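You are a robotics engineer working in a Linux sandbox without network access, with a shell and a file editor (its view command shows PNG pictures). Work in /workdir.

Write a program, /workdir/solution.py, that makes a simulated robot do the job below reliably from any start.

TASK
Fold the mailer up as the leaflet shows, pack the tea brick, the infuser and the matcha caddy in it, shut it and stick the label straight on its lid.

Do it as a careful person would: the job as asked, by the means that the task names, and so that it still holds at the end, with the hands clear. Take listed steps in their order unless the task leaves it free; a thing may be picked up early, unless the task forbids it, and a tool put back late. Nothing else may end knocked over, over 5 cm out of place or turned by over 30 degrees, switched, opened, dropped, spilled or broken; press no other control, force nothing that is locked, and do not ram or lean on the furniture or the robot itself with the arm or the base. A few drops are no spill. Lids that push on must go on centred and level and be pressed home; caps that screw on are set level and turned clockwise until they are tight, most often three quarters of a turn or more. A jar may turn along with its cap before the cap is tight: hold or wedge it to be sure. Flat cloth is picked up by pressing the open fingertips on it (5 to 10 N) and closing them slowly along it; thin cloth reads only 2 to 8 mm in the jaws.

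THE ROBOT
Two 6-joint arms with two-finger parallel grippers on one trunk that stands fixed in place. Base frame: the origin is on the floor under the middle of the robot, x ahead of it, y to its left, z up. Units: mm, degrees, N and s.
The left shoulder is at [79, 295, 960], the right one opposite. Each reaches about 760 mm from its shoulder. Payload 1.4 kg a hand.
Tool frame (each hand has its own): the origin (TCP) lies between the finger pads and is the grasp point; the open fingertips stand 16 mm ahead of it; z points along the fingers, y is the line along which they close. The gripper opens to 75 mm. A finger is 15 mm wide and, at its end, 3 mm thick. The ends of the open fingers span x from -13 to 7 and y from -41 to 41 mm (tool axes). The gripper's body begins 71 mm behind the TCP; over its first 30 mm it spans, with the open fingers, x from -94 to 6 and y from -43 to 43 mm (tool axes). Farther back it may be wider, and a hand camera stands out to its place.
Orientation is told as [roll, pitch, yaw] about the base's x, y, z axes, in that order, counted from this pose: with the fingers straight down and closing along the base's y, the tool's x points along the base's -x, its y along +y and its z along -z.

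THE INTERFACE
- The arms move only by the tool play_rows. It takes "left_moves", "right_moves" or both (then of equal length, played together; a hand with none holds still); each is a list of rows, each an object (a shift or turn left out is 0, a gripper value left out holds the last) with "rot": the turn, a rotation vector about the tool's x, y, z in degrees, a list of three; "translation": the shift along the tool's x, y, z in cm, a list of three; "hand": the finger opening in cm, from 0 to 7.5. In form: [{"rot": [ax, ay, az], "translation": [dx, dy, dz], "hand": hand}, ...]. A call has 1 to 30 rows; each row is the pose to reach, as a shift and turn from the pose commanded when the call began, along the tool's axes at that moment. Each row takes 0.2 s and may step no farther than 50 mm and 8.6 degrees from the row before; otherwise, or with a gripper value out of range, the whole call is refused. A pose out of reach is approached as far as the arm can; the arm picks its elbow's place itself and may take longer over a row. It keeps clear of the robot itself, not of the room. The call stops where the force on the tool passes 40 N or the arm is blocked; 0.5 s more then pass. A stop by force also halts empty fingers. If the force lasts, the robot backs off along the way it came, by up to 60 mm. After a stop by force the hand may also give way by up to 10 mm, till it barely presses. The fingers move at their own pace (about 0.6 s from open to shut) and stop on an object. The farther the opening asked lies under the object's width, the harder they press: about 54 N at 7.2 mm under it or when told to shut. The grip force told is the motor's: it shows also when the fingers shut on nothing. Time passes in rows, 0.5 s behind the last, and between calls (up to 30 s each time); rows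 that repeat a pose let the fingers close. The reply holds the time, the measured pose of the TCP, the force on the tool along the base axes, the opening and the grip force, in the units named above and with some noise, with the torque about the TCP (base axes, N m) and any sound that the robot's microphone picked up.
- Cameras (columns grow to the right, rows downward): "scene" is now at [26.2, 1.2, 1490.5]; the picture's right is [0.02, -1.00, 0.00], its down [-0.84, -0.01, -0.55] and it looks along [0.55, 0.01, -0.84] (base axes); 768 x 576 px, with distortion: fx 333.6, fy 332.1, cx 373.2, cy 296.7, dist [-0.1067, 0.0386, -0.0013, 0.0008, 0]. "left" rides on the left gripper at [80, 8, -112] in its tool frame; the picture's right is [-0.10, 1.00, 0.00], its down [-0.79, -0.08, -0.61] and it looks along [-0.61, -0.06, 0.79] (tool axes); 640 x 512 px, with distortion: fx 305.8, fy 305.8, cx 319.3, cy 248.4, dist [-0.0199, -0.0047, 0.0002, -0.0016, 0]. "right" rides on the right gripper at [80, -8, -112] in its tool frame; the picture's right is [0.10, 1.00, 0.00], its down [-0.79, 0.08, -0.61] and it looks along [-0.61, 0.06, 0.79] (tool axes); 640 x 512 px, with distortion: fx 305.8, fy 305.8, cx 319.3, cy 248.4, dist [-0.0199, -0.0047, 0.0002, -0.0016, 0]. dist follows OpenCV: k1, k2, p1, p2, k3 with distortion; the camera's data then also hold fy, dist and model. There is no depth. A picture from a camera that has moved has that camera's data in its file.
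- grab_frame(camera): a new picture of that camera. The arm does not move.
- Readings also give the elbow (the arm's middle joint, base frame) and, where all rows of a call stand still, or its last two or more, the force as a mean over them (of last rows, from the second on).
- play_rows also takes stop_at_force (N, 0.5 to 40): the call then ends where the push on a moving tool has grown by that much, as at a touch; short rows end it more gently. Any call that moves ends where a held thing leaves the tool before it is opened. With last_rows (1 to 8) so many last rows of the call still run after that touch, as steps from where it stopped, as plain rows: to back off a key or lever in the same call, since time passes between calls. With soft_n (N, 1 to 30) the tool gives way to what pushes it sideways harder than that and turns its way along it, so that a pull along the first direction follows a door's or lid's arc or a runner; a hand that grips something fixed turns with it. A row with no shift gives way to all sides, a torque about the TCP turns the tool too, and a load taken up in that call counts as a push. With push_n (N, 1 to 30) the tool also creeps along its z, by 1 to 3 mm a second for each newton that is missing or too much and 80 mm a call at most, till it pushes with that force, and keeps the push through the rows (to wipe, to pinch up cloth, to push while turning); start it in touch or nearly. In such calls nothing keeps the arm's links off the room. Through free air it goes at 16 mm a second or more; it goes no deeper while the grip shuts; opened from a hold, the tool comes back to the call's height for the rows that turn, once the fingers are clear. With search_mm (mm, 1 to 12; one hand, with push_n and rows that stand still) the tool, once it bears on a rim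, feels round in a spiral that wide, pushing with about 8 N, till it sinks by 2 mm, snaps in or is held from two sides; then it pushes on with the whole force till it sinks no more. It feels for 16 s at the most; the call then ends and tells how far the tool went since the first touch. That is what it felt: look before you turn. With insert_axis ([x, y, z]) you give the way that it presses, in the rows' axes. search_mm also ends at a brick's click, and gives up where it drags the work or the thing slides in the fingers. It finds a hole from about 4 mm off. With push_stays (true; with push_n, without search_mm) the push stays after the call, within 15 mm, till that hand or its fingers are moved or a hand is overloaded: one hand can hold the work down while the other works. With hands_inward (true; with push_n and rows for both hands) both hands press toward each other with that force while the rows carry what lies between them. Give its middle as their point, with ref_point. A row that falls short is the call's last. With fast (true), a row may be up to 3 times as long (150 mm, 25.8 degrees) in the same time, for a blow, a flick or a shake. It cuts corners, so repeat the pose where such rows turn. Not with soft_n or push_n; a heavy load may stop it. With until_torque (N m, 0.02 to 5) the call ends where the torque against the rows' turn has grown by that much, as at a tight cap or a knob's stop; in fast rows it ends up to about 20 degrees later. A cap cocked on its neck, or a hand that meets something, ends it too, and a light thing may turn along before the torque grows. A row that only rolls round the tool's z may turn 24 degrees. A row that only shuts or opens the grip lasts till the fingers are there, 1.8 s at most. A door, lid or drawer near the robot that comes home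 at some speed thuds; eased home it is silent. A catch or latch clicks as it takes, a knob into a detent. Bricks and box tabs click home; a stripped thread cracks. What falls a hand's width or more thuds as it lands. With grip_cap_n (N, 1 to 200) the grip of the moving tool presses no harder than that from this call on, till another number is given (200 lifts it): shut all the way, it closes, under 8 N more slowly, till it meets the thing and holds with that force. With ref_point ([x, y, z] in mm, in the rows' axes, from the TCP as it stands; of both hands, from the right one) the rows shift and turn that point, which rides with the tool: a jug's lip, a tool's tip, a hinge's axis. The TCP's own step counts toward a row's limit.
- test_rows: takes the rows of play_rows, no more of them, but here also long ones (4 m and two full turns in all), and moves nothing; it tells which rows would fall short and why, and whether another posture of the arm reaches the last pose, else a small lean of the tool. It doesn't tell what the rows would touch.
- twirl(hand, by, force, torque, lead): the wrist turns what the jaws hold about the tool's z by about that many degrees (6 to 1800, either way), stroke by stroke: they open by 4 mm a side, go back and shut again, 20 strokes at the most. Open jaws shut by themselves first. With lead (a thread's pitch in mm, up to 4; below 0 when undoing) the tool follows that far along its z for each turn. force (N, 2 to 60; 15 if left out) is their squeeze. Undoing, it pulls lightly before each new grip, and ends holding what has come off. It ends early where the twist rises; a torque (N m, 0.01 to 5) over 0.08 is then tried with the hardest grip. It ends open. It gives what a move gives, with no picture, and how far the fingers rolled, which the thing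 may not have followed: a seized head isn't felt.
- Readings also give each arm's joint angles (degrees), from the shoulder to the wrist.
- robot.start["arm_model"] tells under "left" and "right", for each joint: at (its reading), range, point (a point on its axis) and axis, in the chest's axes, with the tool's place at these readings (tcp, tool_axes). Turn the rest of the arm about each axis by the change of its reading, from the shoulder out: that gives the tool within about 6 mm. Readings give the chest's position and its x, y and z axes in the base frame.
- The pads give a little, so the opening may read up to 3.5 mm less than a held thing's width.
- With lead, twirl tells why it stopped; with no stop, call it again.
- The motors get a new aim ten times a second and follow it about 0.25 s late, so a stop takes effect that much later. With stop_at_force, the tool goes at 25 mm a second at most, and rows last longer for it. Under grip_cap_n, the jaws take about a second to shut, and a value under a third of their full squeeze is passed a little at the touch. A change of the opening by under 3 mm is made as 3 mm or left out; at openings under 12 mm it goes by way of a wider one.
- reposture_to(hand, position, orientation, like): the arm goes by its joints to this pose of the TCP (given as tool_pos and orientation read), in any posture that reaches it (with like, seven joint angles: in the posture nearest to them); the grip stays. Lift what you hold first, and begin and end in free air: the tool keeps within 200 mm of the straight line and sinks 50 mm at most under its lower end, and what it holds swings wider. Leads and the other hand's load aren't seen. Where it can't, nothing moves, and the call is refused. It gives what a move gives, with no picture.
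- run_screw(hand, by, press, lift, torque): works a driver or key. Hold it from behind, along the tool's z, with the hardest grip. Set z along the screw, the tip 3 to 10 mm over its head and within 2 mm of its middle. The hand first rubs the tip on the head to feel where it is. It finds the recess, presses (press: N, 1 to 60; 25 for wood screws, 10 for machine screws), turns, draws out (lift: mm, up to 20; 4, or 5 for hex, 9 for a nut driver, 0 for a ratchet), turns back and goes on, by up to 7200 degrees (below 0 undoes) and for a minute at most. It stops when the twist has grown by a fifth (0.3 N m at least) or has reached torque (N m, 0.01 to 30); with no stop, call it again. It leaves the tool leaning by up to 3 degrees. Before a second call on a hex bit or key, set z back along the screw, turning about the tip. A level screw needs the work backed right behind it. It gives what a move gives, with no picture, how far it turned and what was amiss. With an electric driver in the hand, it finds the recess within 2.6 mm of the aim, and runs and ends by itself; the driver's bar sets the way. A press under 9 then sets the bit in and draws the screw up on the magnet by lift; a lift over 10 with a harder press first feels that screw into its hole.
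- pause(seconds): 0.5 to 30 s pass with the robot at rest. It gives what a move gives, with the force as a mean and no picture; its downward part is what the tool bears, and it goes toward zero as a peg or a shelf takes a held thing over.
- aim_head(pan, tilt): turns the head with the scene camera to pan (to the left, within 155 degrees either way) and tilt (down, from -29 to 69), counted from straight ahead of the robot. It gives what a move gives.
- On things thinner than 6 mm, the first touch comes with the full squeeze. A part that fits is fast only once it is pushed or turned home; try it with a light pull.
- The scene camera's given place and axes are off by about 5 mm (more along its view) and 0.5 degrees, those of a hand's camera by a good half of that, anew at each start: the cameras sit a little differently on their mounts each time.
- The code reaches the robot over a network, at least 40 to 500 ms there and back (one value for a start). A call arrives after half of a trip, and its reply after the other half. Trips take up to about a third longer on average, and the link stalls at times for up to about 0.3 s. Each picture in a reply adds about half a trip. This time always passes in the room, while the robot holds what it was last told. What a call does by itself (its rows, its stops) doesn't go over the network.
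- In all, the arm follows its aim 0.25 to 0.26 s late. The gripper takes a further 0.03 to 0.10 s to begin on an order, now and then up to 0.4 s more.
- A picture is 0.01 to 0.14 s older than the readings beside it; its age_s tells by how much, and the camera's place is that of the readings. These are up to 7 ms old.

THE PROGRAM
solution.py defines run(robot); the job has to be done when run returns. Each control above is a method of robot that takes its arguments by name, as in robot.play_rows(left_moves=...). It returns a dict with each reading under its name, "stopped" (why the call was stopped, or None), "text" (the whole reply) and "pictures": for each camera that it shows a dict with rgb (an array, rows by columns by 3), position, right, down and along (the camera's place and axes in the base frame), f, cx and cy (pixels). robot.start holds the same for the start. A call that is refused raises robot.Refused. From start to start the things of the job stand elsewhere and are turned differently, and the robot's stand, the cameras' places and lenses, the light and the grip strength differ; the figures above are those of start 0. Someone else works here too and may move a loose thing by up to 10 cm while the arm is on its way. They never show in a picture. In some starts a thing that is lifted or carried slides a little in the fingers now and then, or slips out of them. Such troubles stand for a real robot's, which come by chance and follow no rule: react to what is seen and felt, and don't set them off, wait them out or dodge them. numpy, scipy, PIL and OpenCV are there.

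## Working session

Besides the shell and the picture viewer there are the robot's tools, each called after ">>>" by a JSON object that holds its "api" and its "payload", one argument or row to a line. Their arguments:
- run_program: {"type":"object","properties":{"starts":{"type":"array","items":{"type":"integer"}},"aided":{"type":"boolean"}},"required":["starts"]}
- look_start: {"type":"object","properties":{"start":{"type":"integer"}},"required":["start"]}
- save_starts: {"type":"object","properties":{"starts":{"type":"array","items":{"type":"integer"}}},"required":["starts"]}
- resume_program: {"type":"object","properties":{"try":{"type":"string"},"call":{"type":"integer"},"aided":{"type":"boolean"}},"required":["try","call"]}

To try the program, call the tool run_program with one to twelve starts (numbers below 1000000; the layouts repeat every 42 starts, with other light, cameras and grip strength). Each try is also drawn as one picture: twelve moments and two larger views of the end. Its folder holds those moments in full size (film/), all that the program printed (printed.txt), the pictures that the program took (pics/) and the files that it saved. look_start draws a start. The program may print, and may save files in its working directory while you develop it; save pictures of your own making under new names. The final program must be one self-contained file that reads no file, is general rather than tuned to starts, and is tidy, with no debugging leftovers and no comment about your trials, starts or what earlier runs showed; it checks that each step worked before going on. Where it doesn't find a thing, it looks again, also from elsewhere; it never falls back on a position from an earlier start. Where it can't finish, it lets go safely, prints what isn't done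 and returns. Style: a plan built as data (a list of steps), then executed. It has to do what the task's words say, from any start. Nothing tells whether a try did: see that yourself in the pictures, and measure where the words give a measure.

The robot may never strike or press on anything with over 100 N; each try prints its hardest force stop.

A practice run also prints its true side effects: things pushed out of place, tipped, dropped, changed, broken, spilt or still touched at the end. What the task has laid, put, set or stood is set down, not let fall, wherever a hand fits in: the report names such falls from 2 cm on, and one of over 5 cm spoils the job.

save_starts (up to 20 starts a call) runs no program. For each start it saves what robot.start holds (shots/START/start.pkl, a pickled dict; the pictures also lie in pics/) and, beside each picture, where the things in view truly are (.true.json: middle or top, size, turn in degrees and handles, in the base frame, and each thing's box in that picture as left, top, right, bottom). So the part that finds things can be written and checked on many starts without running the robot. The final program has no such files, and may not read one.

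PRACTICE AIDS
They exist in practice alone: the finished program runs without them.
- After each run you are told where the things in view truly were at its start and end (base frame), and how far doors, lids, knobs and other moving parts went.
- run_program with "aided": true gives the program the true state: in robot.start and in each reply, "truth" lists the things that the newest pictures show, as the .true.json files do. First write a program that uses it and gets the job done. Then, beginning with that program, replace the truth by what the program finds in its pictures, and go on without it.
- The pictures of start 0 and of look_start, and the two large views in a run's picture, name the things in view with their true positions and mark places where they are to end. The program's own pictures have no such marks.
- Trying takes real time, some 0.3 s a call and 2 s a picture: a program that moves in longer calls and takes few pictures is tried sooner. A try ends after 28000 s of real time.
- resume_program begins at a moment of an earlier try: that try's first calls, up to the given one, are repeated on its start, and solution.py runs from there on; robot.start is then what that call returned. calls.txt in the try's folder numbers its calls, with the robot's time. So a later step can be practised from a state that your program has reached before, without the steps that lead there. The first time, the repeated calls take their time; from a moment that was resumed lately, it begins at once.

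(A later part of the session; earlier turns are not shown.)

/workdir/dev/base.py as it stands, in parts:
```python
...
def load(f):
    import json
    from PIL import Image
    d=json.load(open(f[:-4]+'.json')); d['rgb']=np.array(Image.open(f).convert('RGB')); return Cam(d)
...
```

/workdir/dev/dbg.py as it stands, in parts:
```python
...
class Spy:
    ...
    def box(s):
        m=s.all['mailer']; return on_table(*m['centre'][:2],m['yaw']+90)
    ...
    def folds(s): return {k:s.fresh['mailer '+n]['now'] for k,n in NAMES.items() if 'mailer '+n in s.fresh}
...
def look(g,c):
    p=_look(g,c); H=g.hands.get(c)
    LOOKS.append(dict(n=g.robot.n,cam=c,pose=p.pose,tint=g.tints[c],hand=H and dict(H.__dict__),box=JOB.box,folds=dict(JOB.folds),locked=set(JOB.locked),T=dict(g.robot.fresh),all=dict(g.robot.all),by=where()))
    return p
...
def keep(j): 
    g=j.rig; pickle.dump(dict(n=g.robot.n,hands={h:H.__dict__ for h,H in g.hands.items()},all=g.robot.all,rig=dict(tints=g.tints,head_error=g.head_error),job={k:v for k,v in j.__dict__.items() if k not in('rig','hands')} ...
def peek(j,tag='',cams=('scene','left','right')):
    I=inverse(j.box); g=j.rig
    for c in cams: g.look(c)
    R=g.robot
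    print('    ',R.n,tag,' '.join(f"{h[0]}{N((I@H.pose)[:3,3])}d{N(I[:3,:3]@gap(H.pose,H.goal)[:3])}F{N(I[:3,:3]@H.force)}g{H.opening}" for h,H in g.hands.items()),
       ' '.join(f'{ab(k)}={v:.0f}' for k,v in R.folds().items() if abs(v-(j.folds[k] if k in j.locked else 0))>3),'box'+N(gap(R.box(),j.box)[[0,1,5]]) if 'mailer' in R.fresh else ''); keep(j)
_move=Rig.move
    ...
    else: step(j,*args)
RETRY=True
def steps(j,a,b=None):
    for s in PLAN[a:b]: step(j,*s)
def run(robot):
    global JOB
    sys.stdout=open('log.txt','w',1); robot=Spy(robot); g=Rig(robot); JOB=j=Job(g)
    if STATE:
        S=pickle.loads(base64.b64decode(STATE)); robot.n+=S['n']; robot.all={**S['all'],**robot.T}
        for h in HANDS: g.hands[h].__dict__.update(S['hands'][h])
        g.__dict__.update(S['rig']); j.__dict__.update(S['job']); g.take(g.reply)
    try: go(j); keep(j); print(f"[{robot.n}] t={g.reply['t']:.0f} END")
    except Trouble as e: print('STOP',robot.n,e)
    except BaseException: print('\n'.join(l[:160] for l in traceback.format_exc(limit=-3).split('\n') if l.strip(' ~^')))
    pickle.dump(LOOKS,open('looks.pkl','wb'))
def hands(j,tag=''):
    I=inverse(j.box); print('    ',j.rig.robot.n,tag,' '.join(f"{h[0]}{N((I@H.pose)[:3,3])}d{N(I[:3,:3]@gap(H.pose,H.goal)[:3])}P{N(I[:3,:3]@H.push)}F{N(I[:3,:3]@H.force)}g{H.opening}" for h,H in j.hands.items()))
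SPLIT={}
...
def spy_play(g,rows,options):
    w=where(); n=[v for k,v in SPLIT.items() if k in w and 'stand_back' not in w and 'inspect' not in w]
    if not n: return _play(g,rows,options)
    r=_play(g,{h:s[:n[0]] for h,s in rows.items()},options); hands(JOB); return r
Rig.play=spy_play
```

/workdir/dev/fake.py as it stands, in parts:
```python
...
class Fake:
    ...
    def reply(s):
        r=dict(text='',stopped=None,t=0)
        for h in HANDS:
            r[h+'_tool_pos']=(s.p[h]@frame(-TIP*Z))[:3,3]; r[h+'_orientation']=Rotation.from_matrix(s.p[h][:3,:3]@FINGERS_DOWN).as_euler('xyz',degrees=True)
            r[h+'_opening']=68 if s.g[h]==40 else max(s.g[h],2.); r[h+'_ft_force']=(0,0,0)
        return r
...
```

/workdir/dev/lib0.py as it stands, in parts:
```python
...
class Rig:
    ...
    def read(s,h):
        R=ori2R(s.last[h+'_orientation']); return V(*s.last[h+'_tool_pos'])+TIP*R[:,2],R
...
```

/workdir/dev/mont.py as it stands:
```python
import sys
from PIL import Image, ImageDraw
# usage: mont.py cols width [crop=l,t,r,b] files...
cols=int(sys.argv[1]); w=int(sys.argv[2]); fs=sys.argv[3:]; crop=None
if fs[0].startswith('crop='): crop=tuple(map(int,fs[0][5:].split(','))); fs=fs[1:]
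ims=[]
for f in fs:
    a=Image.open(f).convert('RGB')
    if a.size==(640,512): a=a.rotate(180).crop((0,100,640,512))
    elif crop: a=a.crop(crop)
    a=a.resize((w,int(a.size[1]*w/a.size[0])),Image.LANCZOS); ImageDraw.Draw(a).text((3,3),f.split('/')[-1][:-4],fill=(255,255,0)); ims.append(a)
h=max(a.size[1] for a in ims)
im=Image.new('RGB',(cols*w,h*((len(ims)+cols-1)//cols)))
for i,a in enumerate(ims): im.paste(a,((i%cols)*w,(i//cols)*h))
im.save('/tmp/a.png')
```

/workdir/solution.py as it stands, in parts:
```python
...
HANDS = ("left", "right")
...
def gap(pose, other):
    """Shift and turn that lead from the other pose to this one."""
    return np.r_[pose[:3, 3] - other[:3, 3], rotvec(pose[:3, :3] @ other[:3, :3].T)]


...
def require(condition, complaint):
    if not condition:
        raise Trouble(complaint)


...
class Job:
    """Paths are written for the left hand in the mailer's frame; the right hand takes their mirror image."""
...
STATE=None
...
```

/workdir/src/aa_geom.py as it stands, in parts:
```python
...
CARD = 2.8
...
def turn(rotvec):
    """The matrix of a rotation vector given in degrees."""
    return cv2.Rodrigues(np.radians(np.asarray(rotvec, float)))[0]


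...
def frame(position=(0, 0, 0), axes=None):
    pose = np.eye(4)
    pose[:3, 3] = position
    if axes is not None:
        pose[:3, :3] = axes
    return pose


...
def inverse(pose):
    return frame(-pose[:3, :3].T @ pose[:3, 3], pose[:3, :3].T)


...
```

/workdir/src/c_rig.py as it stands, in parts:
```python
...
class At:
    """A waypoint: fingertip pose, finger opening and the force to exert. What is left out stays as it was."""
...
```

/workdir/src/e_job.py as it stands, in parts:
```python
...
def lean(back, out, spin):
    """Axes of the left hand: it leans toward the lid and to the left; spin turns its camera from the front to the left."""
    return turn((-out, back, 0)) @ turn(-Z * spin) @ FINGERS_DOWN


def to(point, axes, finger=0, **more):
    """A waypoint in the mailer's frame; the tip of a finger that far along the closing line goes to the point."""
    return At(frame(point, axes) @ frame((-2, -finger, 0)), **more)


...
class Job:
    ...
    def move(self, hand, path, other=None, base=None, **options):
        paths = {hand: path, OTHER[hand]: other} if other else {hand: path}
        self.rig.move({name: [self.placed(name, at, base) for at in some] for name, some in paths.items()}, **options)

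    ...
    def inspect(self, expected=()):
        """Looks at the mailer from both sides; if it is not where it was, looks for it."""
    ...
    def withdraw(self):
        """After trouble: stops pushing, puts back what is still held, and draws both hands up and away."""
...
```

```bash
cd /workdir; dev/l | cut -c1-200
```

```text
== runs/080_start0
[0] t=0 survey
[5] t=4 bring_blank
  10 sight (78) (453,19,11) d(11,10,-1)  
  15 sight (81) (446,13,16) d(12,9,0)  
[15] t=34 calibrate left
  33 sight (80) (446,13,16) d(12,9,0)  
[33] t=64 calibrate right
  51 sight (81) (446,13,16) d(12,9,0)  
[51] t=96 prise_front
  55 sight (80,87,81) (447,13,16) d(13,9,0) f=0 
  65 sight (80,87,82) (445,14,16) d(12,10,0) f=-0 
TROUBLE 65 [('prise_front', 'require(job.folds["front"] > 10, "the front wall has not com')]
     68 after l(12,202,127)d(0,0,1)F(3,-1,2)g74.5 r(-97,-178,125)d(2,0,-1)F(-2,2,0)g75.0  box(-12,-10,0)
Trouble trying to prise the front wall off the table: the front wall has not come up
[74] t=140 prise_front
  78 sight (80,87,83) (446,13,16) d(13,9,0) f=-0 
   NOTE 81 ['stopped in row 2 (left hand): the force on the tool passed its limit at 40 N (the readings are from after the stop); the commanded pose is now the mea']
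TROUBLE 82 [('prise_front', 'job.move("left", [rolled(0, 69, grip=40, rows=6), rolled(3, ')]
     85 after l(-78,29,4)d(0,0,1)F(-1,2,2)g68.9 r(-100,-179,126)d(-2,-1,0)F(0,0,0)g75.0  box(-14,-9,0)
Trouble trying to prise the front wall off the table: stopped in row 2 (left hand): the force on the tool passed its limit at 40 N (the readings are from after the stop); the commanded pose is now the
[91] t=168 prise_front
  95 sight (79,87,83) (457,15,16) d(13,9,0) f=1 
  105 sight (79,87,81) (454,15,16) d(12,9,0) f=-0 
TROUBLE 105 [('prise_front', 'require(job.folds["front"] > 10, "the front wall has not com')]
     108 after l(3,205,126)d(-2,-1,-1)F(2,-2,0)g74.8 r(-107,-179,126)d(0,-3,0)F(0,0,0)g75.0  box(-12,-9,0)
Trouble trying to prise the front wall off the table: the front wall has not come up
STOP 114 given up
== runs/080_start14
[0] t=0 survey
[5] t=4 bring_blank
  10 sight (81) (391,-64,19) d(4,7,0)  
[10] t=18 calibrate left
  28 sight (80) (391,-64,19) d(4,7,0)  
[28] t=43 calibrate right
  46 sight (80) (392,-64,19) d(5,7,0)  
[46] t=69 prise_front
  50 sight (79,91,83) (393,-64,19) d(6,7,0) f=0 
  60 sight (79,90,83) (390,-65,19) d(5,7,0) f=1 
TROUBLE 60 [('prise_front', 'require(job.folds["front"] > 10, "the front wall has not com')]
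     63 after l(74,187,127)d(0,2,1)F(2,-2,1)g74.9 r(-53,-193,125)d(1,-2,-1)F(0,0,0)g75.0  box(-5,-7,0)
Trouble trying to prise the front wall off the table: the front wall has not come up
[69] t=107 prise_front
  73 sight (79,92,83) (390,-65,19) d(5,7,0) f=1 
  83 sight (80,90,83) (389,-65,19) d(5,7,0) f=1 
TROUBLE 83 [('prise_front', 'require(job.folds["front"] > 10, "the front wall has not com')]
     86 after l(75,184,127)d(0,0,1)F(2,-3,0)g75.0 r(-52,-193,125)d(1,-1,-1)F(-3,1,0)g75.0  box(-5,-7,0)
Trouble trying to prise the front wall off the table: the front wall has not come up
[92] t=141 prise_front
  96 sight (80,91,83) (389,-65,19) d(5,7,0) f=1 
  106 sight (81,91,82) (386,-66,19) d(5,6,0) f=1 
TROUBLE 106 [('prise_front', 'require(job.folds["front"] > 10, "the front wall has not com')]
     109 after l(78,183,125)d(0,-1,-1)F(1,0,0)g74.9 r(-49,-192,124)d(1,0,-2)F(-4,2,0)g75.0  box(-5,-6,0)
Trouble trying to prise the front wall off the table: the front wall has not come up
STOP 115 given up
== runs/080_start3
[0] t=0 survey
[5] t=4 bring_blank
  10 sight (80) (373,-30,22) d(4,1,0)  
[10] t=16 calibrate left
  28 sight (80) (373,-30,22) d(4,1,0)  
[28] t=39 calibrate right
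  46 sight (80) (373,-30,22) d(4,1,0)  
[46] t=65 prise_front
  50 sight (79,87,83) (374,-30,22) d(5,1,0) f=1 
  60 sight (79,86,84) (372,-31,22) d(5,1,0) f=1 
TROUBLE 60 [('prise_front', 'require(job.folds["front"] > 10, "the front wall has not com')]
     63 after l(101,173,124)d(-1,0,-2)F(-4,1,0)g74.5 r(-48,-194,125)d(0,0,-1)F(-2,0,0)g75.0  box(-5,-1,0)
Trouble trying to prise the front wall off the table: the front wall has not come up
[69] t=100 prise_front
  73 sight (79,84,84) (372,-31,22) d(5,1,0) f=0 
  83 sight (80,84,84) (371,-32,22) d(5,1,0) f=1 
TROUBLE 83 [('prise_front', 'require(job.folds["front"] > 10, "the front wall has not com')]
     86 after l(104,174,124)d(0,1,-3)F(-4,2,-1)g75.0 r(-46,-193,124)d(1,1,-3)F(-3,1,0)g75.0  box(-5,-1,0)
Trouble trying to prise the front wall off the table: the front wall has not come up
[92] t=133 prise_front
  96 sight (79,85,84) (371,-32,22) d(5,1,0) f=1 
  106 sight (78,88,83) (375,-30,22) d(5,1,1) f=10 
TROUBLE 106 [('prise_front', 'require(job.folds["front"] > 10, "the front wall has not com')]
     109 after l(95,173,122)d(-2,1,-4)F(-5,2,0)g74.8 r(-50,-196,124)d(1,0,-2)F(-2,0,1)g75.0 f=10 box(-5,-1,-1)
Trouble trying to prise the front wall off the table: the front wall has not come up
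STOP 115 given up
== runs/080_start5
[0] t=0 survey
[5] t=4 bring_blank
  10 sight (79) (359,53,6) d(0,0,0)  
  15 sight (80) (380,35,22) d(0,1,0)  
[15] t=32 calibrate left
  33 sight (80) (380,35,22) d(0,1,0)  
[33] t=55 calibrate right
  51 sight (80) (380,35,22) d(0,1,0)  
[51] t=81 prise_front
  55 sight (78,90,86) (381,35,22) d(1,1,0) f=1 
  65 sight (77,91,87) (379,34,22) d(1,1,0) f=1 
TROUBLE 65 [('prise_front', 'require(job.folds["front"] > 10, "the front wall has not com')]
     68 after l(94,178,123)d(0,1,-3)F(-1,1,2)g74.5 r(-53,-192,124)d(1,-1,-2)F(-3,2,0)g74.9  box(-1,-1,0)
Trouble trying to prise the front wall off the table: the front wall has not come up
[74] t=118 prise_front
  78 sight (77,91,87) (379,34,22) d(1,1,0) f=1 
  88 sight (77,91,85) (376,32,22) d(1,0,0) f=1 
TROUBLE 88 [('prise_front', 'require(job.folds["front"] > 10, "the front wall has not com')]
     91 after l(100,176,125)d(2,0,-1)F(2,-2,1)g74.9 r(-51,-192,127)d(1,-1,1)F(-3,1,0)g74.9  box(-1,0,0)
Trouble trying to prise the front wall off the table: the front wall has not come up
[97] t=152 prise_front
  101 sight (77,91,89) (376,33,22) d(1,1,0) f=1 
  111 sight (78,93,89) (378,34,22) d(1,2,0) f=13 
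[111] t=175 lift_lid
  114 sight (71,81) (380,36,22) d(1,1,0) f=6 tilt=7? !b=22 !l=-15
  123 sight (73,91,84) (381,37,22) d(1,2,0) f=10 b=43 l=2 lw=10 
[123] t=205 bring_blank
  128 sight (73) (418,34,22) d(0,0,0) f=11 b=43/41 l=-4/1 lw=9 
[128] t=218 crease_front
  143 sight (70,84,84) (420,36,21) d(1,0,0) f=77 b=42 l=-1 lw=9 
[143] t=249 crease_back
  161 sight (72,94,85) (419,37,21) d(1,2,0) f=65 b=97 l=-1 lw=5/6 lbe=-39 rbe=-38? 
[161] t=284 fold_side left
  165 sight (72,95,83) (419,37,21) d(1,2,0) f=65 b=96 l=-1 lw=5 lbe=-38 rbe=-39? 
  171 sight (69,95,69) (402,13,2) d(0,-1,0) f=88 b=94 l=0 lw=7 lbe=-38? rbe=-43/-38 
TROUBLE 187 [('fold_side', 'roll_side(job, hand)'), ('roll_side', 'require("click" in job.rig.heard, f"the {hand} wall\'s tabs h')]
     190 after l(-14,89,73)d(0,0,0)F(3,0,-2)g30.4 r(-56,-36,20)d(-1,-5,-3)F(-3,-3,15)g2.3 f=88 b=86 lfe=89 lbe=88 lo=52 lt=51 li=66 lw=6 box(1,-2,0)
Trouble trying to roll the left wall over its ears: the left wall's tabs have not clicked home
[196] t=359 fold_side left
  200 sight (56,84,88) (403,13,1) d(0,2,-1) f=79 b=87/86 l=-1/0 lw=6 lbe=82? rbe=-34? lfe=81? !lo=52 !lt=51 !li=66
  206 sight (41,73,59) (401,10,2) d(-1,-2,0) f=90/89 b=84/86 l=2/-0 lw=6 lbe=83? rbe=-38? lfe=81/89 !lt=50 !li=66
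TROUBLE 222 [('fold_side', 'roll_side(job, hand)'), ('roll_side', 'require("click" in job.rig.heard, f"the {hand} wall\'s tabs h')]
     225 after l(-13,88,73)d(0,-1,0)F(0,1,-2)g30.4 r(-55,-32,21)d(-1,-4,-2)F(-2,-1,15)g2.3 f=88 b=88 lfe=85 lbe=86 lo=15 lt=44 li=59 lw=6 box(1,1,1)
Trouble trying to roll the left wall over its ears: the left wall's tabs have not clicked home
[231] t=432 fold_side left
  235 sight (61,79,84) (401,13,3) d(-1,2,0) f=79 b=89 l=-1 lw=6 lbe=82/86 rbe=-29? lfe=80? !lo=15 !lt=44 !li=59
  241 sight (46,73,59) (401,12,2) d(-1,-1,0) f=90 b=88 l=0 lw=6 lbe=88? rbe=-36/-30 lfe=80/85 !lt=44 !li=59
TROUBLE 257 [('fold_side', 'roll_side(job, hand)'), ('roll_side', 'require("click" in job.rig.heard, f"the {hand} wall\'s tabs h')]
     260 after l(-13,90,73)d(0,1,0)F(1,0,-1)g30.0 r(-56,-36,21)d(-1,-6,-2)F(0,-1,16)g2.3 f=89 b=79 lfe=82 lbe=90 lo=14 lt=43 li=59 lw=53 box(2,-1,0)
Trouble trying to roll the left wall over its ears: the left wall's tabs have not clicked home
STOP 266 given up
== runs/080_start6
[0] t=0 survey
[5] t=4 bring_blank
  10 sight (81) (389,95,17) d(6,2,0)  
[10] t=18 calibrate left
  28 sight (82) (389,95,17) d(6,2,0)  
[28] t=41 calibrate right
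  46 sight (81) (389,95,17) d(6,2,0)  
[46] t=66 prise_front
  50 sight (80,93,85) (390,95,17) d(7,2,0) f=0 
  60 sight (81,92,85) (387,94,17) d(7,2,0) f=4 
TROUBLE 60 [('prise_front', 'require(job.folds["front"] > 10, "the front wall has not com')]
     63 after l(69,187,127)d(-1,0,1)F(-2,0,1)g75.1 r(-44,-195,123)d(0,-1,-3)F(-2,-1,0)g75.1 f=3 box(-7,-2,0)
Trouble trying to prise the front wall off the table: the front wall has not come up
[69] t=102 prise_front
  73 sight (80,92,85) (387,94,17) d(7,2,0) f=4 
  83 sight (79,91,84) (390,95,17) d(7,1,0) f=14 
[83] t=126 lift_lid
  86 sight (68,74) (390,95,16) d(8,2,-1) f=9 tilt=10? !b=29 !l=-19
  95 sight (73,91,84) (390,96,17) d(7,2,0) f=13 b=43 l=1 lw=10 
[95] t=155 bring_blank
  100 sight (75) (417,90,20) d(5,2,0) f=14 b=45/41 l=-6/1 lw=9 
[100] t=168 crease_front
   NOTE 103 ['stopped in row 18 (left hand): the force on the tool passed its limit at 40 N (the readings are from after the stop); the commanded pose is now the me']
TROUBLE 104 [('crease_front', 'job.move("left", [arc(40, 90, -30, 0, grip=35, speed=220), a')]
     107 after l(-104,33,14)d(0,0,0)F(-1,0,1)g35.1 r(33,-34,6)d(1,-4,2)F(2,0,2)g0.0 f=13 b=41 box(-5,-1,0)
Trouble trying to fold the front wall up: stopped in row 18 (left hand): the force on the tool passed its limit at 40 N (the readings are from after the stop); the commanded pose is now the measured o
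[113] t=194 crease_front
  132 sight (71,80,88) (439,101,14) d(6,2,0) f=18 b=41 l=-1 lw=9 
TROUBLE 132 [('crease_front', 'require(job.folds["front"] > 55, "the front wall springs bac')]
     135 after l(6,191,127)d(-2,0,1)F(-4,0,0)g75.1 r(-59,-188,178)d(28,6,52)F(4,0,1)g75.1 f=17 b=41 lw=9 box(-6,-2,0)
Trouble trying to fold the front wall up: the front wall springs back
[141] t=236 crease_front
   NOTE 144 ['stopped in row 17 (left hand): the force on the tool passed its limit at 40 N (the readings are from after the stop); the commanded pose is now the me']
TROUBLE 145 [('crease_front', 'job.move("left", [arc(40, 90, -30, 0, grip=35, speed=220), a')]
     148 after l(-107,39,15)d(0,0,0)F(1,1,0)g35.1 r(27,-36,6)d(-5,-6,2)F(-1,-2,0)g0.0 f=18 b=40 box(-6,-2,0)
Trouble trying to fold the front wall up: stopped in row 17 (left hand): the force on the tool passed its limit at 40 N (the readings are from after the stop); the commanded pose is now the measured o
STOP 154 given up
== runs/080_start9
[0] t=0 survey
[5] t=4 bring_blank
  10 sight (81) (416,-3,18) d(-1,-1,0)  
[10] t=16 calibrate left
  28 sight (82) (416,-2,18) d(-1,0,0)  
[28] t=40 calibrate right
  46 sight (82) (416,-2,18) d(-1,0,0)  
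[46] t=65 prise_front
  50 sight (81,83,86) (417,-3,18) d(0,-1,0) f=0 
  60 sight (81,86,83) (419,-1,17) d(1,-1,0) f=13 
[60] t=92 lift_lid
  63 sight (66,73) (421,1,17) d(0,-1,0) f=8 tilt=8? !b=7
  72 sight (68,75,90) (423,1,17) d(0,0,0) f=10 b=44 l=1 lw=11 
[72] t=121 bring_blank
[72] t=121 crease_front
  91 sight (68,71,82) (424,1,17) d(1,-1,0) f=81 b=44 l=0 lw=11 
[91] t=152 crease_back
  109 sight (87,93,89) (423,2,17) d(0,0,0) f=67/69 b=95 l=-0 lw=5/8 lbe=-36 rbe=-34? 
[109] t=187 fold_side left
  113 sight (88,93,89) (423,2,17) d(0,0,0) f=67/69 b=96 l=-1 lw=5/8 lbe=-36 rbe=-35? 
  119 sight (87,93,61) (400,-34,2) d(-1,-3,0) f=88 b=93 l=-1 lw=8 lbe=-36? rbe=-35 
TROUBLE 135 [('fold_side', 'roll_side(job, hand)'), ('roll_side', 'require("click" in job.rig.heard, f"the {hand} wall\'s tabs h')]
     138 after l(-13,91,72)d(0,2,-1)F(2,-1,-2)g30.4 r(-56,-35,18)d(-2,-5,-5)F(0,0,13)g2.3 f=89 b=86 lfe=88 lbe=89 lo=52 lt=50 li=65 lw=8 box(2,2,-1)
Trouble trying to roll the left wall over its ears: the left wall's tabs have not clicked home
[144] t=260 fold_side left
  148 sight (75,85,72) (401,-32,1) d(-1,0,0) f=82 b=89/85 l=-3/1 lw=8 lbe=80? rbe=-29? lfe=80? !lo=52 !lt=50 !li=65
  154 sight (58,82,44) (399,-32,2) d(-1,-3,0) f=90 b=85 l=1 lw=8 lbe=82? rbe=-29 lfe=81/88 !lt=50 !li=65
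TROUBLE 170 [('fold_side', 'roll_side(job, hand)'), ('roll_side', 'require("click" in job.rig.heard, f"the {hand} wall\'s tabs h')]
     173 after l(-11,89,74)d(2,0,1)F(1,1,-3)g30.4 r(-56,-35,18)d(-3,-4,-5)F(-1,0,15)g2.3 f=89 b=86 lfe=86 lbe=85 lo=12 lt=45 li=60 lw=8 box(0,3,1)
Trouble trying to roll the left wall over its ears: the left wall's tabs have not clicked home
[179] t=336 fold_side left
  183 sight (78,73,75) (399,-29,3) d(0,0,0) f=82 b=89/85 l=-3/1 lw=7 lbe=83/85 rbe=-26? lfe=79? !lo=12 !lt=45 !li=60
  189 sight (64,81,50) (397,-34,2) d(-2,-4,0) f=90 b=85 l=0 lw=7 lbe=87? rbe=-26 lfe=79/86 !lt=45 !li=60
TROUBLE 205 [('fold_side', 'roll_side(job, hand)'), ('roll_side', 'require("click" in job.rig.heard, f"the {hand} wall\'s tabs h')]
     208 after l(-12,90,74)d(2,1,1)F(0,1,-3)g29.4 r(-54,-34,18)d(-3,-5,-5)F(1,-1,14)g2.3 f=90 b=80 lfe=88 lbe=91 lo=18 lt=50 li=65 lw=52 box(5,0,-1)
Trouble trying to roll the left wall over its ears: the left wall's tabs have not clicked home
STOP 214 given up
```

```bash
cd /workdir && cat > dev/mk.sh <<'EOF'
# usage: mk.sh [run/call ...]
cd /workdir; (cat src/*.py; echo "STATES=["; for a in "$@"; do echo "'$(base64 -w0 runs/${a%/*}/state_${a#*/}.pkl)',"; done; echo "]"; cat dev/dbg.py dev/e.py) > solution.py; python3 -m py_compile solution.py
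EOF
python3 - <<'EOF'
s=open('/workdir/dev/dbg.py').read()
s=s.replace("""    if STATE:
        S=pickle.loads(base64.b64decode(STATE));""","""    if STATES and g.reply['t']>1:
        S=min((pickle.loads(base64.b64decode(x)) for x in STATES),key=lambda S:abs(S.get('t',g.reply['t'])-g.reply['t'])+sum(np.abs(gap(S['hands'][h]['reading'],g.hands[h].reading)).sum() for h in HANDS));""")
s=s.replace("dict(n=g.robot.n,hands=","dict(n=g.robot.n,t=g.reply['t'],hands=")
s=s.replace("options); hands(JOB); return r","options); (peek(JOB,'',SPLIT['cams']) if 'cams' in SPLIT else hands(JOB)); return r")
s=s.replace("for h,H in g.hands.items()),\n","for h,H in g.hands.items() if h in SHOW),\n").replace("for h,H in j.hands.items()))","for h,H in j.hands.items() if h in SHOW))").replace("RETRY=True","RETRY=True; SHOW=set(HANDS)")
open('/workdir/dev/dbg.py','w').write(s)
import pickle
for r,n,t in (('080_start3',46,65),('080_start14',46,69),('080_start5',51,81),('080_start0',51,96),('080_start6',46,66),('080_start9',46,65)):
    S=pickle.load(open(f'/workdir/runs/{r}/state_{n}.pkl','rb')); print(r,S['hands']['left']['reading'][:3,3].round(1),S['hands']['left']['error'].round(1).tolist())
EOF
cat > dev/e.py <<'EOF'
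def go(j):
    global RETRY; RETRY=False; SHOW.discard('right')
    SPLIT['prise']=3; SPLIT['cams']=['left']; Job.let_go=lambda s,h:require(0,'end');  steps(j,4,5)
EOF
sh dev/mk.sh 080_start3/46 080_start14/46 080_start5/51 080_start0/51; grep -n "def prise" -A14 /tmp/old_job.py runs/076_start14/solution.py | cut -d- -f3- | cut -c1-170
```

```text
080_start3 [271.3 473.7 940.2] [0.2, 0.1, 0.3, -2.5, 0.5, -0.9, 0.0, 0.0, 0.3, 0.9, -5.5, -0.1, 1.1, -0.1, -1.0, 0.0, -2.2, -0.9, -3.5, -0.1, -0.1, -0.2]
080_start14 [264.2 479.7 941.7] [-0.3, 0.4, 0.4, 2.1, 0.3, -0.8, 0.0, 0.0, 0.3, 0.9, 16.0, 8.6, -1.1, 0.1, -1.1, -0.0, 0.6, 1.8, -2.2, -0.2, 0.3, 0.5]
080_start5 [267.2 474.4 940.3] [0.4, 0.6, 0.0, -3.2, -1.8, 1.5, 0.0, 0.0, 0.4, 0.8, -9.9, 1.5, 0.5, 0.3, -1.4, 0.0, -1.8, 1.4, 1.1, -0.2, 0.1, 0.1]
080_start0 [252.4 484.9 944.3] [0.1, 0.5, 0.5, 4.2, -2.0, -3.1, 0.0, 0.0, 0.3, 0.7, 33.6, 15.1, -3.8, 0.1, -1.5, 0.0, 0.4, 2.3, -2.8, -0.3, 0.3, -0.0]
080_start6 [262.5 476.4 940.8] [0.3, 0.5, -0.2, -0.2, -0.7, -1.8, 0.0, 0.0, 0.4, 0.8, 5.5, 3.9, -1.7, 0.0, -1.2, 0.0, -1.6, -0.9, -2.2, -0.1, -0.3, -0.2]
080_start9 [265.9 495.  942.1] [-0.3, -0.0, -0.2, 5.0, 0.1, 1.2, 0.0, 0.0, 0.4, 0.8, 21.1, -0.8, -4.2, -0.1, -0.5, -0.0, -1.0, 0.2, 0.5, -0.4, -0.1, 0.3]
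/tmp/old_job.py:147:    def prise(self, hand, edge, way, axes, roll=38):
        """One finger presses on the card while the other, squeezing against a flap's edge, is rolled upward."""
        way = vec(*way, 0)
        rest, sign = vec(*edge, CARD) - 70 * way, -np.sign(axes[:, 1] @ way)

        def rolled(angle, opening, **more):
            return to(rest, turn(np.cross(way, Z) * (angle - 1.5)) @ axes, sign * opening / 2, **more)

        start = rolled(0, 75, speed=20)
        self.move(hand, [At(frame(70 * Z) @ start.pose, 75, speed=220), At(frame(10 * Z) @ start.pose), start,
                         At(push=-17 * Z)])
        self.press(hand, 28)
        self.move(hand, [rolled(0, 69, grip=40, rows=6), rolled(3, 69, rows=3)], grip_cap_n=10)
        width = self.hands[hand].opening
        self.move(hand, [rolled(22, width - 2, rows=10), rolled(roll, width - 8, rows=6)], grip_cap_n=14)

runs/076_start14/solution.py:926:def prise_front(job):
    """One finger presses on the base while the other, squeezing against the front wall's edge, is rolled upward."""
    def rolled(angle, opening, **more):
        return to((-40, 30, CARD), turn(Y * (angle - 1.5)) @ lean(0, 20, 90), opening / 2, **more)

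    job.inspect({"front": 5})
    arm, start = job.hands["left"], rolled(0, 75, speed=20)
    job.move("left", [At(frame(70 * Z) @ start.pose, 75, speed=220), At(frame(10 * Z) @ start.pose), start, At(push=-17 * Z)])
    job.move("left", [At(push=-Z * np.clip(45 - np.linalg.norm(arm.force), 11, 25), rows=2)])
    job.move("left", [rolled(0, 69, grip=40, rows=6), rolled(3, 69, rows=3)], grip_cap_n=10)
    job.move("left", [rolled(22, arm.opening - 2, rows=10), rolled(38, arm.opening - 8, rows=6), At(rows=20)], grip_cap_n=14)
    job.move("left", [At(grip=75, rows=3)], grip_cap_n=200)
    job.let_go("left")
    job.inspect({"front": 15})
    require(job.folds["front"] > 10, "the front wall has not come up")
```

>>> {"api": "resume_program", "payload": {
  "try": "080_start3",
  "call": 46,
  "aided": true
}}

```text
start 3: the program ran to its end; ended at 95 s after 47 calls; force stops 0; side effects: to box is still touched; picture: runs/081_start3/film.png
truly, at the start (base frame, mm): mailer middle [284.0, -55.0, 741.0], turned -71.0 degrees; tea brick middle [408.0, 300.0, 755.0], turned 76.0 degrees; mailer inside top [288.0, -54.0, 743.0], turned -71.0 degrees; infuser middle [328.0, 322.0, 757.0], turned 72.0 degrees; matcha caddy middle [482.0, 267.0, 757.0], turned 72.0 degrees; label middle [299.0, -394.0, 815.0], turned -84.0 degrees; mailer right outer wall middle [324.0, -169.0, 741.0], turned to -0.0 degrees (shut 90.0, open 0.0); mailer right wall top middle [334.0, -198.0, 741.0], turned to 0.0 degrees (shut 90.0, open 0.0); mailer right back ear middle [399.0, -136.0, 741.0], turned to 0.0 degrees (shut 90.0, open 0.0); mailer right front ear middle [245.0, -190.0, 741.0], turned to -0.0 degrees (shut 90.0, open 0.0); mailer back wall middle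 [363.0, -27.0, 741.0], turned to -0.0 degrees (shut 90.0, open 0.0); mailer front wall middle [206.0, -82.0, 741.0], turned to 0.0 degrees (shut 90.0, open 0.0); mailer right inner wall middle [344.0, -227.0, 741.0], turned to 0.0 degrees (shut 90.0, open 0.0); mailer right lid wing middle [474.0, -97.0, 741.0], turned to 0.0 degrees (shut 90.0, open 0.0); mailer lid middle [439.0, -1.0, 741.0], turned to -0.0 degrees (shut 90.0, open 0.0); mailer left outer wall middle [244.0, 59.0, 741.0], turned to -0.0 degrees (shut 90.0, open 0.0)
truly, at the end (base frame, mm): mailer middle [367.0, -32.0, 741.0], turned -68.0 degrees; tea brick middle [408.0, 300.0, 755.0], turned 76.0 degrees; mailer inside top [371.0, -31.0, 743.0], turned -68.0 degrees; matcha caddy middle [482.0, 267.0, 757.0], turned 72.0 degrees; label middle [299.0, -394.0, 815.0], turned -84.0 degrees; mailer front wall middle [290.0, -63.0, 743.0], turned to 2.7 degrees (shut 90.0, open 0.0); mailer left front ear middle [249.0, 43.0, 743.0], turned to 0.1 degrees (shut 90.0, open 0.0); mailer left outer wall middle [322.0, 80.0, 742.0], turned to 0.1 degrees (shut 90.0, open 0.0); mailer left wall top middle [310.0, 109.0, 742.0], turned to 0.0 degrees (shut 90.0, open 0.0); mailer right inner wall middle [434.0, -202.0, 742.0], turned to -0.0 degrees (shut 90.0, open 0.0); mailer right front ear middle [333.0, -169.0, 743.0], turned to 0.0 degrees (shut 90.0, open 0.0); mailer right wall top middle [423.0, -173.0, 742.0], turned to -0.0 degrees (shut 90.0, open 0.0); mailer back wall middle [444.0, -2.0, 742.0], turned to -0.0 degrees (shut 90.0, open 0.0); mailer left inner wall middle [299.0, 137.0, 742.0], turned to 0.0 degrees (shut 90.0, open 0.0); mailer right outer wall middle [412.0, -145.0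, 742.0], turned to 0.0 degrees (shut 90.0, open 0.0); mailer left back ear middle [400.0, 104.0, 742.0], turned to 0.1 degrees (shut 90.0, open 0.0)
truly, parts that move: mailer right outer wall turns from 90 (shut) to 0 (open) degrees: -0 at the start, -0 to -0 on the way, 0 at the end; mailer right wall top turns from 90 (shut) to 0 (open) degrees: 0 at the start, 0 to 0 on the way, -0 at the end; mailer right back ear turns from 90 (shut) to 0 (open) degrees: 0 at the start, 0 to 0 on the way, -0 at the end; mailer right front ear turns from 90 (shut) to 0 (open) degrees: -0 at the start, -0 to -0 on the way, 0 at the end; mailer back wall turns from 90 (shut) to 0 (open) degrees: -0 at the start, -0 to -0 on the way, -0 at the end; mailer front wall turns from 90 (shut) to 0 (open) degrees: 0 at the start, 0 to 17.4 on the way, 2.7 at the end; mailer right inner wall turns from 90 (shut) to 0 (open) degrees: 0 at the start, 0 to 0 on the way, -0 at the end; mailer right lid wing turns from 90 (shut) to 0 (open) degrees: 0 at the start, 0 to 0.1 on the way, 0.1 at the end
```

```bash
cd /workdir; dev/l 28| cut -c1-200
```

```text
== runs/081_start3
[46] t=65 prise_front
  50 sight (79,86,83) (374,-30,22) d(5,1,0) f=0 
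     52  l(10,102,98)d(-1,1,-1)F(0,1,3)g75.0  box(-5,-1,0)
     54  l(-78,29,71)d(-1,1,-2)F(-2,6,0)g75.0  box(-5,-1,0)
     56  l(-80,31,6)d(-2,3,-3)F(-1,4,2)g75.0  box(-5,-1,0)
     58  l(-80,32,3)d(-3,4,1)F(0,0,8)g74.8  box(-5,-1,0)
     60  l(-79,33,2)d(-2,5,0)F(0,0,16)g74.8  box(-5,-1,0)
     62  l(-79,34,2)d(-2,6,-1)F(0,2,21)g74.8  box(-5,-1,0)
     64  l(-80,34,1)d(-4,5,-1)F(-3,4,24)g65.4  box(-7,-2,0)
     66  l(-80,34,1)d(-6,5,-1)F(-5,3,21)g65.1  box(-7,-2,0)
     68  l(-80,34,3)d(-5,6,-1)F(-6,3,22)g65.0 f=4 box(-7,-2,0)
     70  l(-79,34,6)d(-6,5,-1)F(-5,3,21)g64.0 f=10 box(-7,-2,0)
     72  l(-77,33,9)d(-6,5,-1)F(-5,3,21)g63.4 f=17 box(-7,-2,0)
     74  l(-67,33,9)d(3,5,-4)F(-3,0,19)g40.9  box(-7,-2,0)
     76  l(-66,33,11)d(2,5,-5)F(-4,3,20)g40.8  box(-7,-2,0)
     78  l(-64,32,13)d(1,4,-6)F(-4,2,19)g40.6  box(-7,-2,0)
     80  l(-64,32,13)d(1,4,-6)F(-3,3,19)g40.6  box(-7,-2,0)
     82  l(-64,32,13)d(1,4,-6)F(-4,3,18)g40.6  box(-7,-2,0)
     84  l(-64,32,13)d(1,4,-6)F(-3,3,18)g40.6  box(-7,-2,0)
     86  l(-64,32,13)d(1,4,-6)F(-4,2,18)g40.6  box(-7,-2,0)
     88  l(-64,32,13)d(1,4,-6)F(-3,3,19)g40.6  box(-7,-2,0)
     90  l(-76,32,22)d(-11,4,4)F(-2,0,22)g73.3  box(-7,-2,0)
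TROUBLE 90 [('prise_front', 'job.let_go("left")'), ('<lambda>', "SPLIT['prise']=3; SPLIT['cams']=['left']; Job.let_go=lambda ")]
     93 after l(-76,32,22)d(-11,4,4)F(-2,0,22)g73.3  box(-7,-2,0)
STOP 93 end
```

```bash
cd /workdir && for r in runs/00[3-9]_* runs/01[0-4]_*; do echo "=== $r"; awk '/^def (go|run)\(/{p=NR} {a[NR]=$0} END{for(i=p;i<=NR;i++) print a[i]}' $r/solution.py | tail -14 | cut -c1-190; done | head -120
```

```text
=== runs/003_start1
    g.go(left=[(V(400,20,790),RL)],right=[(V(262,-80,790),RR)]); g.show('left'); g.show('right')
    for z in (760,750,745,740,735,730):
        g.go(left=[(V(400,20,z),RL)],right=[(V(262,-80,z),RR)]); g.show('left'); g.show('right')
    for z in (725,720,715):
        g.go(left=[(V(400,20,z),RL)]); g.show('left')
    g.truth('right')
    for x in (272,282,292,302):
        g.go(step=5,right=[(V(x,-80,733),RR)]); g.show('right')
    g.truth('right')
    for x,z in ((304,750),(308,765),(318,775),(335,780)):
        g.go(step=4,right=[(V(x,-80,z),RR)]); g.show('right'); g.truth('right')
    g.truth('scene')
    g.go(step=8,right=[(V(270,-80,800),RR)]); g.truth('right')
    print(time.time()-g.t0)
=== runs/004_start1
        poses=[]
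        while len(poses)<20:
            yaw=-s*rng.uniform(-10,115); R=rotm([0,0,1],yaw)@ori2R([rng.uniform(-25,25),rng.uniform(-40,5),0])
            p=c+V(rng.uniform(-20,80),rng.uniform(-50,50),rng.uniform(45,120))-rotm([0,0,1],yaw)@V(70,0,0)
            cam=p+R@V(80,0,-128)
            if A[h].ik(p-TIP*R[:,2],R)[1]>8 and cam[0]>210: poses.append((abs(yaw),p,R))
        poses.sort(key=lambda a:a[0])
        g.go(step=45,**{h:[(poses[0][1]+V(0,0,80),poses[0][2])]})
        for _,p,R in poses:
            g.go(step=30,**{h:[(p,R),(p,R),(p,R)]}); r=robot.grab_frame(camera=h)
            log.append(dict(h=h,cmd=g.cmd[h],read={k:v for k,v in g.last.items() if k!='pictures'},pic=r['pictures'][h]))
        g.go(step=45,**{h:[(p+V(0,0,80),R),park[h]]})
    pickle.dump(dict(log=log,model=robot.start['arm_model'],T=T),open('cal.pkl','wb'))
    print(time.time()-g.t0)
=== runs/004_start16
        poses=[]
        while len(poses)<20:
            yaw=-s*rng.uniform(-10,115); R=rotm([0,0,1],yaw)@ori2R([rng.uniform(-25,25),rng.uniform(-40,5),0])
            p=c+V(rng.uniform(-20,80),rng.uniform(-50,50),rng.uniform(45,120))-rotm([0,0,1],yaw)@V(70,0,0)
            cam=p+R@V(80,0,-128)
            if A[h].ik(p-TIP*R[:,2],R)[1]>8 and cam[0]>210: poses.append((abs(yaw),p,R))
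        poses.sort(key=lambda a:a[0])
        g.go(step=45,**{h:[(poses[0][1]+V(0,0,80),poses[0][2])]})
        for _,p,R in poses:
            g.go(step=30,**{h:[(p,R),(p,R),(p,R)]}); r=robot.grab_frame(camera=h)
            log.append(dict(h=h,cmd=g.cmd[h],read={k:v for k,v in g.last.items() if k!='pictures'},pic=r['pictures'][h]))
        g.go(step=45,**{h:[(p+V(0,0,80),R),park[h]]})
    pickle.dump(dict(log=log,model=robot.start['arm_model'],T=T),open('cal.pkl','wb'))
    print(time.time()-g.t0)
=== runs/004_start9
        poses=[]
        while len(poses)<20:
            yaw=-s*rng.uniform(-10,115); R=rotm([0,0,1],yaw)@ori2R([rng.uniform(-25,25),rng.uniform(-40,5),0])
            p=c+V(rng.uniform(-20,80),rng.uniform(-50,50),rng.uniform(45,120))-rotm([0,0,1],yaw)@V(70,0,0)
            cam=p+R@V(80,0,-128)
            if A[h].ik(p-TIP*R[:,2],R)[1]>8 and cam[0]>210: poses.append((abs(yaw),p,R))
        poses.sort(key=lambda a:a[0])
        g.go(step=45,**{h:[(poses[0][1]+V(0,0,80),poses[0][2])]})
        for _,p,R in poses:
            g.go(step=30,**{h:[(p,R),(p,R),(p,R)]}); r=robot.grab_frame(camera=h)
            log.append(dict(h=h,cmd=g.cmd[h],read={k:v for k,v in g.last.items() if k!='pictures'},pic=r['pictures'][h]))
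        g.go(step=45,**{h:[(p+V(0,0,80),R),park[h]]})
    pickle.dump(dict(log=log,model=robot.start['arm_model'],T=T),open('cal.pkl','wb'))
    print(time.time()-g.t0)
=== runs/005_start1
def run(robot):
    robot=Spy(robot); g=Rig(robot); B=robot.box()
    park={h:frame(vec(300,SIDE[h]*400,950),attitude(0,15)) for h in HANDS}
    g.move({h:[park[h]] for h in HANDS},speed=220)
    for h in HANDS:
        calibrate(g,B,h); g.move({h:[frame(vec(350,SIDE[h]*300,920),attitude(-45*SIDE[h],25))]},speed=220)
    pickle.dump(g.hands,open(f'state_{robot.n}.pkl','wb')); print(robot.n,os.getcwd(),os.path.exists('/workdir/dev'))
=== runs/006_start1
    save(g)
    P=lambda u,v,z,R: B@frame(vec(u,v,z),R)
    L=attitude(-80,40); R=attitude(80,25,-15)
    g.move(dict(left=[(P(20,50,60,L),0),P(20,50,12,L)],right=[(P(-122,-60,60,R),0),P(-122,-60,12,R)]))
    for z in (6,3,0,-3,-6):
        g.move(dict(left=[P(20,50,z,L)],right=[P(-122,-60,z,R)])); show(g,'left',B); show(g,'right',B)
    g.move(dict(left=[P(20,50,-15,L)],right=[P(-122,-60,-3,R)])); show(g,'left',B)
    for u in (-114,-108,-102):
        g.move(dict(right=[P(u,-60,-3,R)]),speed=20); show(g,'right',B)
    g.look('right'); robot.say(); save(g)
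    for u,z in ((-101,5),(-99,15),(-92,28),(-78,40),(-58,45)):
        g.move(dict(right=[P(u,-60,z,R)]),speed=20); show(g,'right',B); g.look('right'); robot.say()
    save(g)
    g.move(dict(right=[P(-120,-60,50,R)]),speed=60); g.look('right'); robot.say()
=== runs/007_start1
    L=attitude(-80,25); R=attitude(10,25,-15)
    g.move(dict(left=[(P(-90,190,60,L),0),P(-90,190,10,L)],right=[(P(-90,-180,60,R),0),P(-90,-180,10,R)]))
    rng=np.random.default_rng(0); D={h:[] for h in HANDS}
    for k in range(24):
        d=rng.uniform(-12,12,2); z=rng.uniform(-10,0); Q=turn(rng.uniform(-3,3,3))
        try: g.move(dict(left=[P(-95+d[0],195+d[1],z,L@Q),None],right=[P(-95+d[0],-183+d[1],z,R@Q),None]),speed=40)
        except Trouble as e: print(e); break
        for h in HANDS:
            H=g.hands[h]; M=vec(*g.reply[h+'_moment'])+np.cross(-TIP*H.reading[:3,2]/1000,H.force)
            D[h].append((np.radians(arm_angles(h,H.command)-H.angles),-jac(h,H.angles).T@np.r_[H.force,M]))
    for h in HANDS:
        a=np.array(D[h])
        for j in range(6):
            c=np.polyfit(a[:,0,j],a[:,1,j],1); print(h,j,c.round(2).tolist(),np.corrcoef(a[:,0,j],a[:,1,j])[0,1].round(3),np.degrees(a[:,0,j].std()).round(2))
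=== runs/008_start1
    L=attitude(-80,25); R=attitude(55,35,10)
    g.move(dict(left=[(P(-90,190,60,L),0),P(-90,190,10,L)],right=[(P(-90,-180,60,R),0),P(-90,-180,10,R)]))
    rng=np.random.default_rng(0); D={h:[] for h in HANDS}
    for k in range(24):
        d=rng.uniform(-12,12,2); z=rng.uniform(-10,0); Q=turn(rng.uniform(-3,3,3))
        try: g.move(dict(left=[P(-95+d[0],195+d[1],z,L@Q),None],right=[P(-95+d[0],-183+d[1],z,R@Q),None]),speed=40)
        except Trouble as e: print(e); break
        for h in HANDS:
            H=g.hands[h]; M=vec(*g.reply[h+'_moment'])+np.cross(-TIP*H.reading[:3,2]/1000,H.force)
            D[h].append((np.radians(arm_angles(h,H.command)-H.angles),-jac(h,H.angles).T@np.r_[H.force,M]))
    for h in HANDS:
        a=np.array(D[h])
        for j in range(6):
            c=np.polyfit(a[:,0,j],a[:,1,j],1); print(h,j,c.round(2).tolist(),np.corrcoef(a[:,0,j],a[:,1,j])[0,1].round(3),np.degrees(a[:,0,j].std()).round(2))
=== runs/009_start1
def run(robot):
    robot,g,S=begin(robot); B=robot.box()
    P=lambda u,v,z,R,grip=None,push=None: At(B@frame(vec(u,v,z),R)@frame(-7*X),grip,None if push is None else B[:3,:3]@vec(*push))
    L=attitude(-90,40); R=attitude(90,25,-4)
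    g.move(dict(left=[P(0,30,60,L,75),P(0,30,12,L)],right=[P(-118,-50,60,R,0),P(-118,-50,12,R)]))
    g.move(dict(left=[P(0,30,2.8,L),P(0,30,2.8,L,push=(0,0,-15))],right=[P(-117,-50,0,R),P(-117,-50,0,R,push=(0,0,-2))]),speed=20); show(g,'left',B); show(g,'right',B)
```

```bash
cd /workdir && cat > dev/e.py <<'EOF'
def go(j):
    j.inspect(); R=j.rig.robot; off=j.box@inverse(R.box()); arm=j.hands['left']
    def f(): j.rig.look('left'); return f"{R.folds().get('front',-99):.0f}"
    def one(out,cap,force,back=0,rows=7,bias=-1.5):
        def rolled(angle, opening, **more):
            return to((-40, 30, CARD), turn(Y * (angle + bias)) @ lean(0, out, 90), opening / 2, **more)
        start = rolled(0, 75, speed=20); o=[]
        j.move("left", [At(frame(30 * Z) @ start.pose, 75, speed=220), At(frame(10 * Z) @ start.pose), start, At(push=-force * Z)])
        j.move("left", [rolled(0, 69, grip=40, rows=6)], grip_cap_n=cap); w=arm.opening; o.append(w)
        for a,n in ((10,3),(20,3),(28,3)):
            j.move("left", [rolled(a, w-a*a/300, rows=n)]); o.append(arm.opening)
            if arm.opening<55: break
        o.append(f())
        j.move("left", [rolled(0,w,rows=3),At(grip=75,rows=3),At(push=0),At(frame(30 * Z) @ start.pose)],grip_cap_n=200); o.append(f()); j.box=off@R.box()
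        print((out,cap,force,bias),*o)
    for a in ((20,6,15),(10,10,15),(0,10,15),(30,10,15),(10,20,15),(10,6,15),(20,10,15,0,7,-4),(0,20,15,0,7,-4)):
        try: one(*a)
        except Trouble as e: print(a,e); j.withdraw(); j.inspect()
EOF
sh dev/mk.sh 080_start3/46 080_start14/46 080_start5/51 080_start0/51
```

```text
(no output)
```

>>> {"api": "resume_program", "payload": {
  "try": "080_start3",
  "call": 46,
  "aided": true
}}

```text
start 3: the program ran to its end; ended at 161 s after 61 calls; force stops 0; side effects: none; picture: runs/082_start3/film.png
truly, at the start (base frame, mm): mailer middle [284.0, -55.0, 741.0], turned -71.0 degrees; tea brick middle [408.0, 300.0, 755.0], turned 76.0 degrees; mailer inside top [288.0, -54.0, 743.0], turned -71.0 degrees; infuser middle [328.0, 322.0, 757.0], turned 72.0 degrees; matcha caddy middle [482.0, 267.0, 757.0], turned 72.0 degrees; label middle [299.0, -394.0, 815.0], turned -84.0 degrees; mailer right outer wall middle [324.0, -169.0, 741.0], turned to -0.0 degrees (shut 90.0, open 0.0); mailer right wall top middle [334.0, -198.0, 741.0], turned to 0.0 degrees (shut 90.0, open 0.0); mailer right back ear middle [399.0, -136.0, 741.0], turned to 0.0 degrees (shut 90.0, open 0.0); mailer right front ear middle [245.0, -190.0, 741.0], turned to -0.0 degrees (shut 90.0, open 0.0); mailer back wall middle [363.0, -27.0, 741.0], turned to -0.0 degrees (shut 90.0, open 0.0); mailer front wall middle [206.0, -82.0, 741.0], turned to 0.0 degrees (shut 90.0, open 0.0); mailer right inner wall middle [344.0, -227.0, 741.0], turned to 0.0 degrees (shut 90.0, open 0.0); mailer right lid wing middle [474.0, -97.0, 741.0], turned to 0.0 degrees (shut 90.0, open 0.0); mailer lid middle [439.0, -1.0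, 741.0], turned to -0.0 degrees (shut 90.0, open 0.0); mailer left outer wall middle [244.0, 59.0, 741.0], turned to -0.0 degrees (shut 90.0, open 0.0)
truly, at the end (base frame, mm): mailer middle [417.0, -10.0, 742.0], turned -62.0 degrees; mailer inside top [421.0, -8.0, 743.0], turned -62.0 degrees; matcha caddy middle [482.0, 267.0, 757.0], turned 72.0 degrees; label middle [299.0, -394.0, 815.0], turned -84.0 degrees; mailer front wall middle [345.0, -48.0, 747.0], turned to 11.5 degrees (shut 90.0, open 0.0); mailer left front ear middle [292.0, 53.0, 747.0], turned to 0.3 degrees (shut 90.0, open 0.0); mailer left outer wall middle [361.0, 97.0, 742.0], turned to 0.5 degrees (shut 90.0, open 0.0); mailer right front ear middle [399.0, -149.0, 747.0], turned to 0.3 degrees (shut 90.0, open 0.0); mailer left wall top middle [347.0, 124.0, 742.0], turned to -0.0 degrees (shut 90.0, open 0.0); mailer right outer wall middle [474.0, -117.0, 742.0], turned to 0.4 degrees (shut 90.0, open 0.0); mailer back wall middle [491.0, 29.0, 742.0], turned to -0.3 degrees (shut 90.0, open 0.0); mailer left inner wall middle [332.0, 151.0, 743.0], turned to -0.1 degrees (shut 90.0, open 0.0); mailer right inner wall middle [502.0, -171.0, 742.0], turned to -0.1 degrees (shut 90.0, open 0.0); label feeder middle [339.0, -390.0, 777.0], turned -84.0 degrees; mailer right wall top middle [488.0, -144.0, 742.0], turned to -0.1 degrees (shut 90.0, open 0.0); mailer left back ear middle [436.0, 129.0, 742.0], turned to 0.3 degrees (shut 90.0, open 0.0)
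truly, parts that move: mailer right outer wall turns from 90 (shut) to 0 (open) degrees: -0 at the start, -0 to 0.9 on the way, 0.4 at the end; mailer right wall top turns from 90 (shut) to 0 (open) degrees: 0 at the start, -0.1 to 0 on the way, -0.1 at the end; mailer right back ear turns from 90 (shut) to 0 (open) degrees: 0 at the start, 0 to 0 on the way, 0 at the end; mailer right front ear turns from 90 (shut) to 0 (open) degrees: -0 at the start, -0 to 0.3 on the way, 0.3 at the end; mailer back wall turns from 90 (shut) to 0 (open) degrees: -0 at the start, -0.5 to 0.1 on the way, -0.3 at the end; mailer front wall turns from 90 (shut) to 0 (open) degrees: 0 at the start, 0 to 33.4 on the way, 11.5 at the end; mailer right inner wall turns from 90 (shut) to 0 (open) degrees: 0 at the start, -0.1 to 0 on the way, -0.1 at the end; mailer right lid wing turns from 90 (shut) to 0 (open) degrees: 0 at the start, 0 to 0 on the way, 0 at the end
```

```bash
cd /workdir; dev/l 28| cut -c1-200; python3 dev/mont.py 2 640 $(ls runs/081_start3/pics/*left.png | sed -n '8p;11p;12p;13p')
```

```text
== runs/082_start3
  50 sight (79,87,84) (374,-30,22) d(5,1,0)  
(20, 6, 15, -1.5) 67.2 66.8 46.0 0 0
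(10, 10, 15, -1.5) 68.2 65.5 49.2 2 2
(0, 10, 15, -1.5) 68.7 65.2 59.4 39.0 6 6
(30, 10, 15, -1.5) 69.0 66.0 60.1 44.2 10 9
(10, 20, 15, -1.5) 61.9 51.3 22 9
(10, 6, 15, -1.5) 67.6 66.9 63.1 50.9 32 12
(20, 10, 15, -4) 58.5 56.4 53.4 33 12
(0, 20, 15, -4) 54.6 50.9 23 12
[107] t=161 END
```

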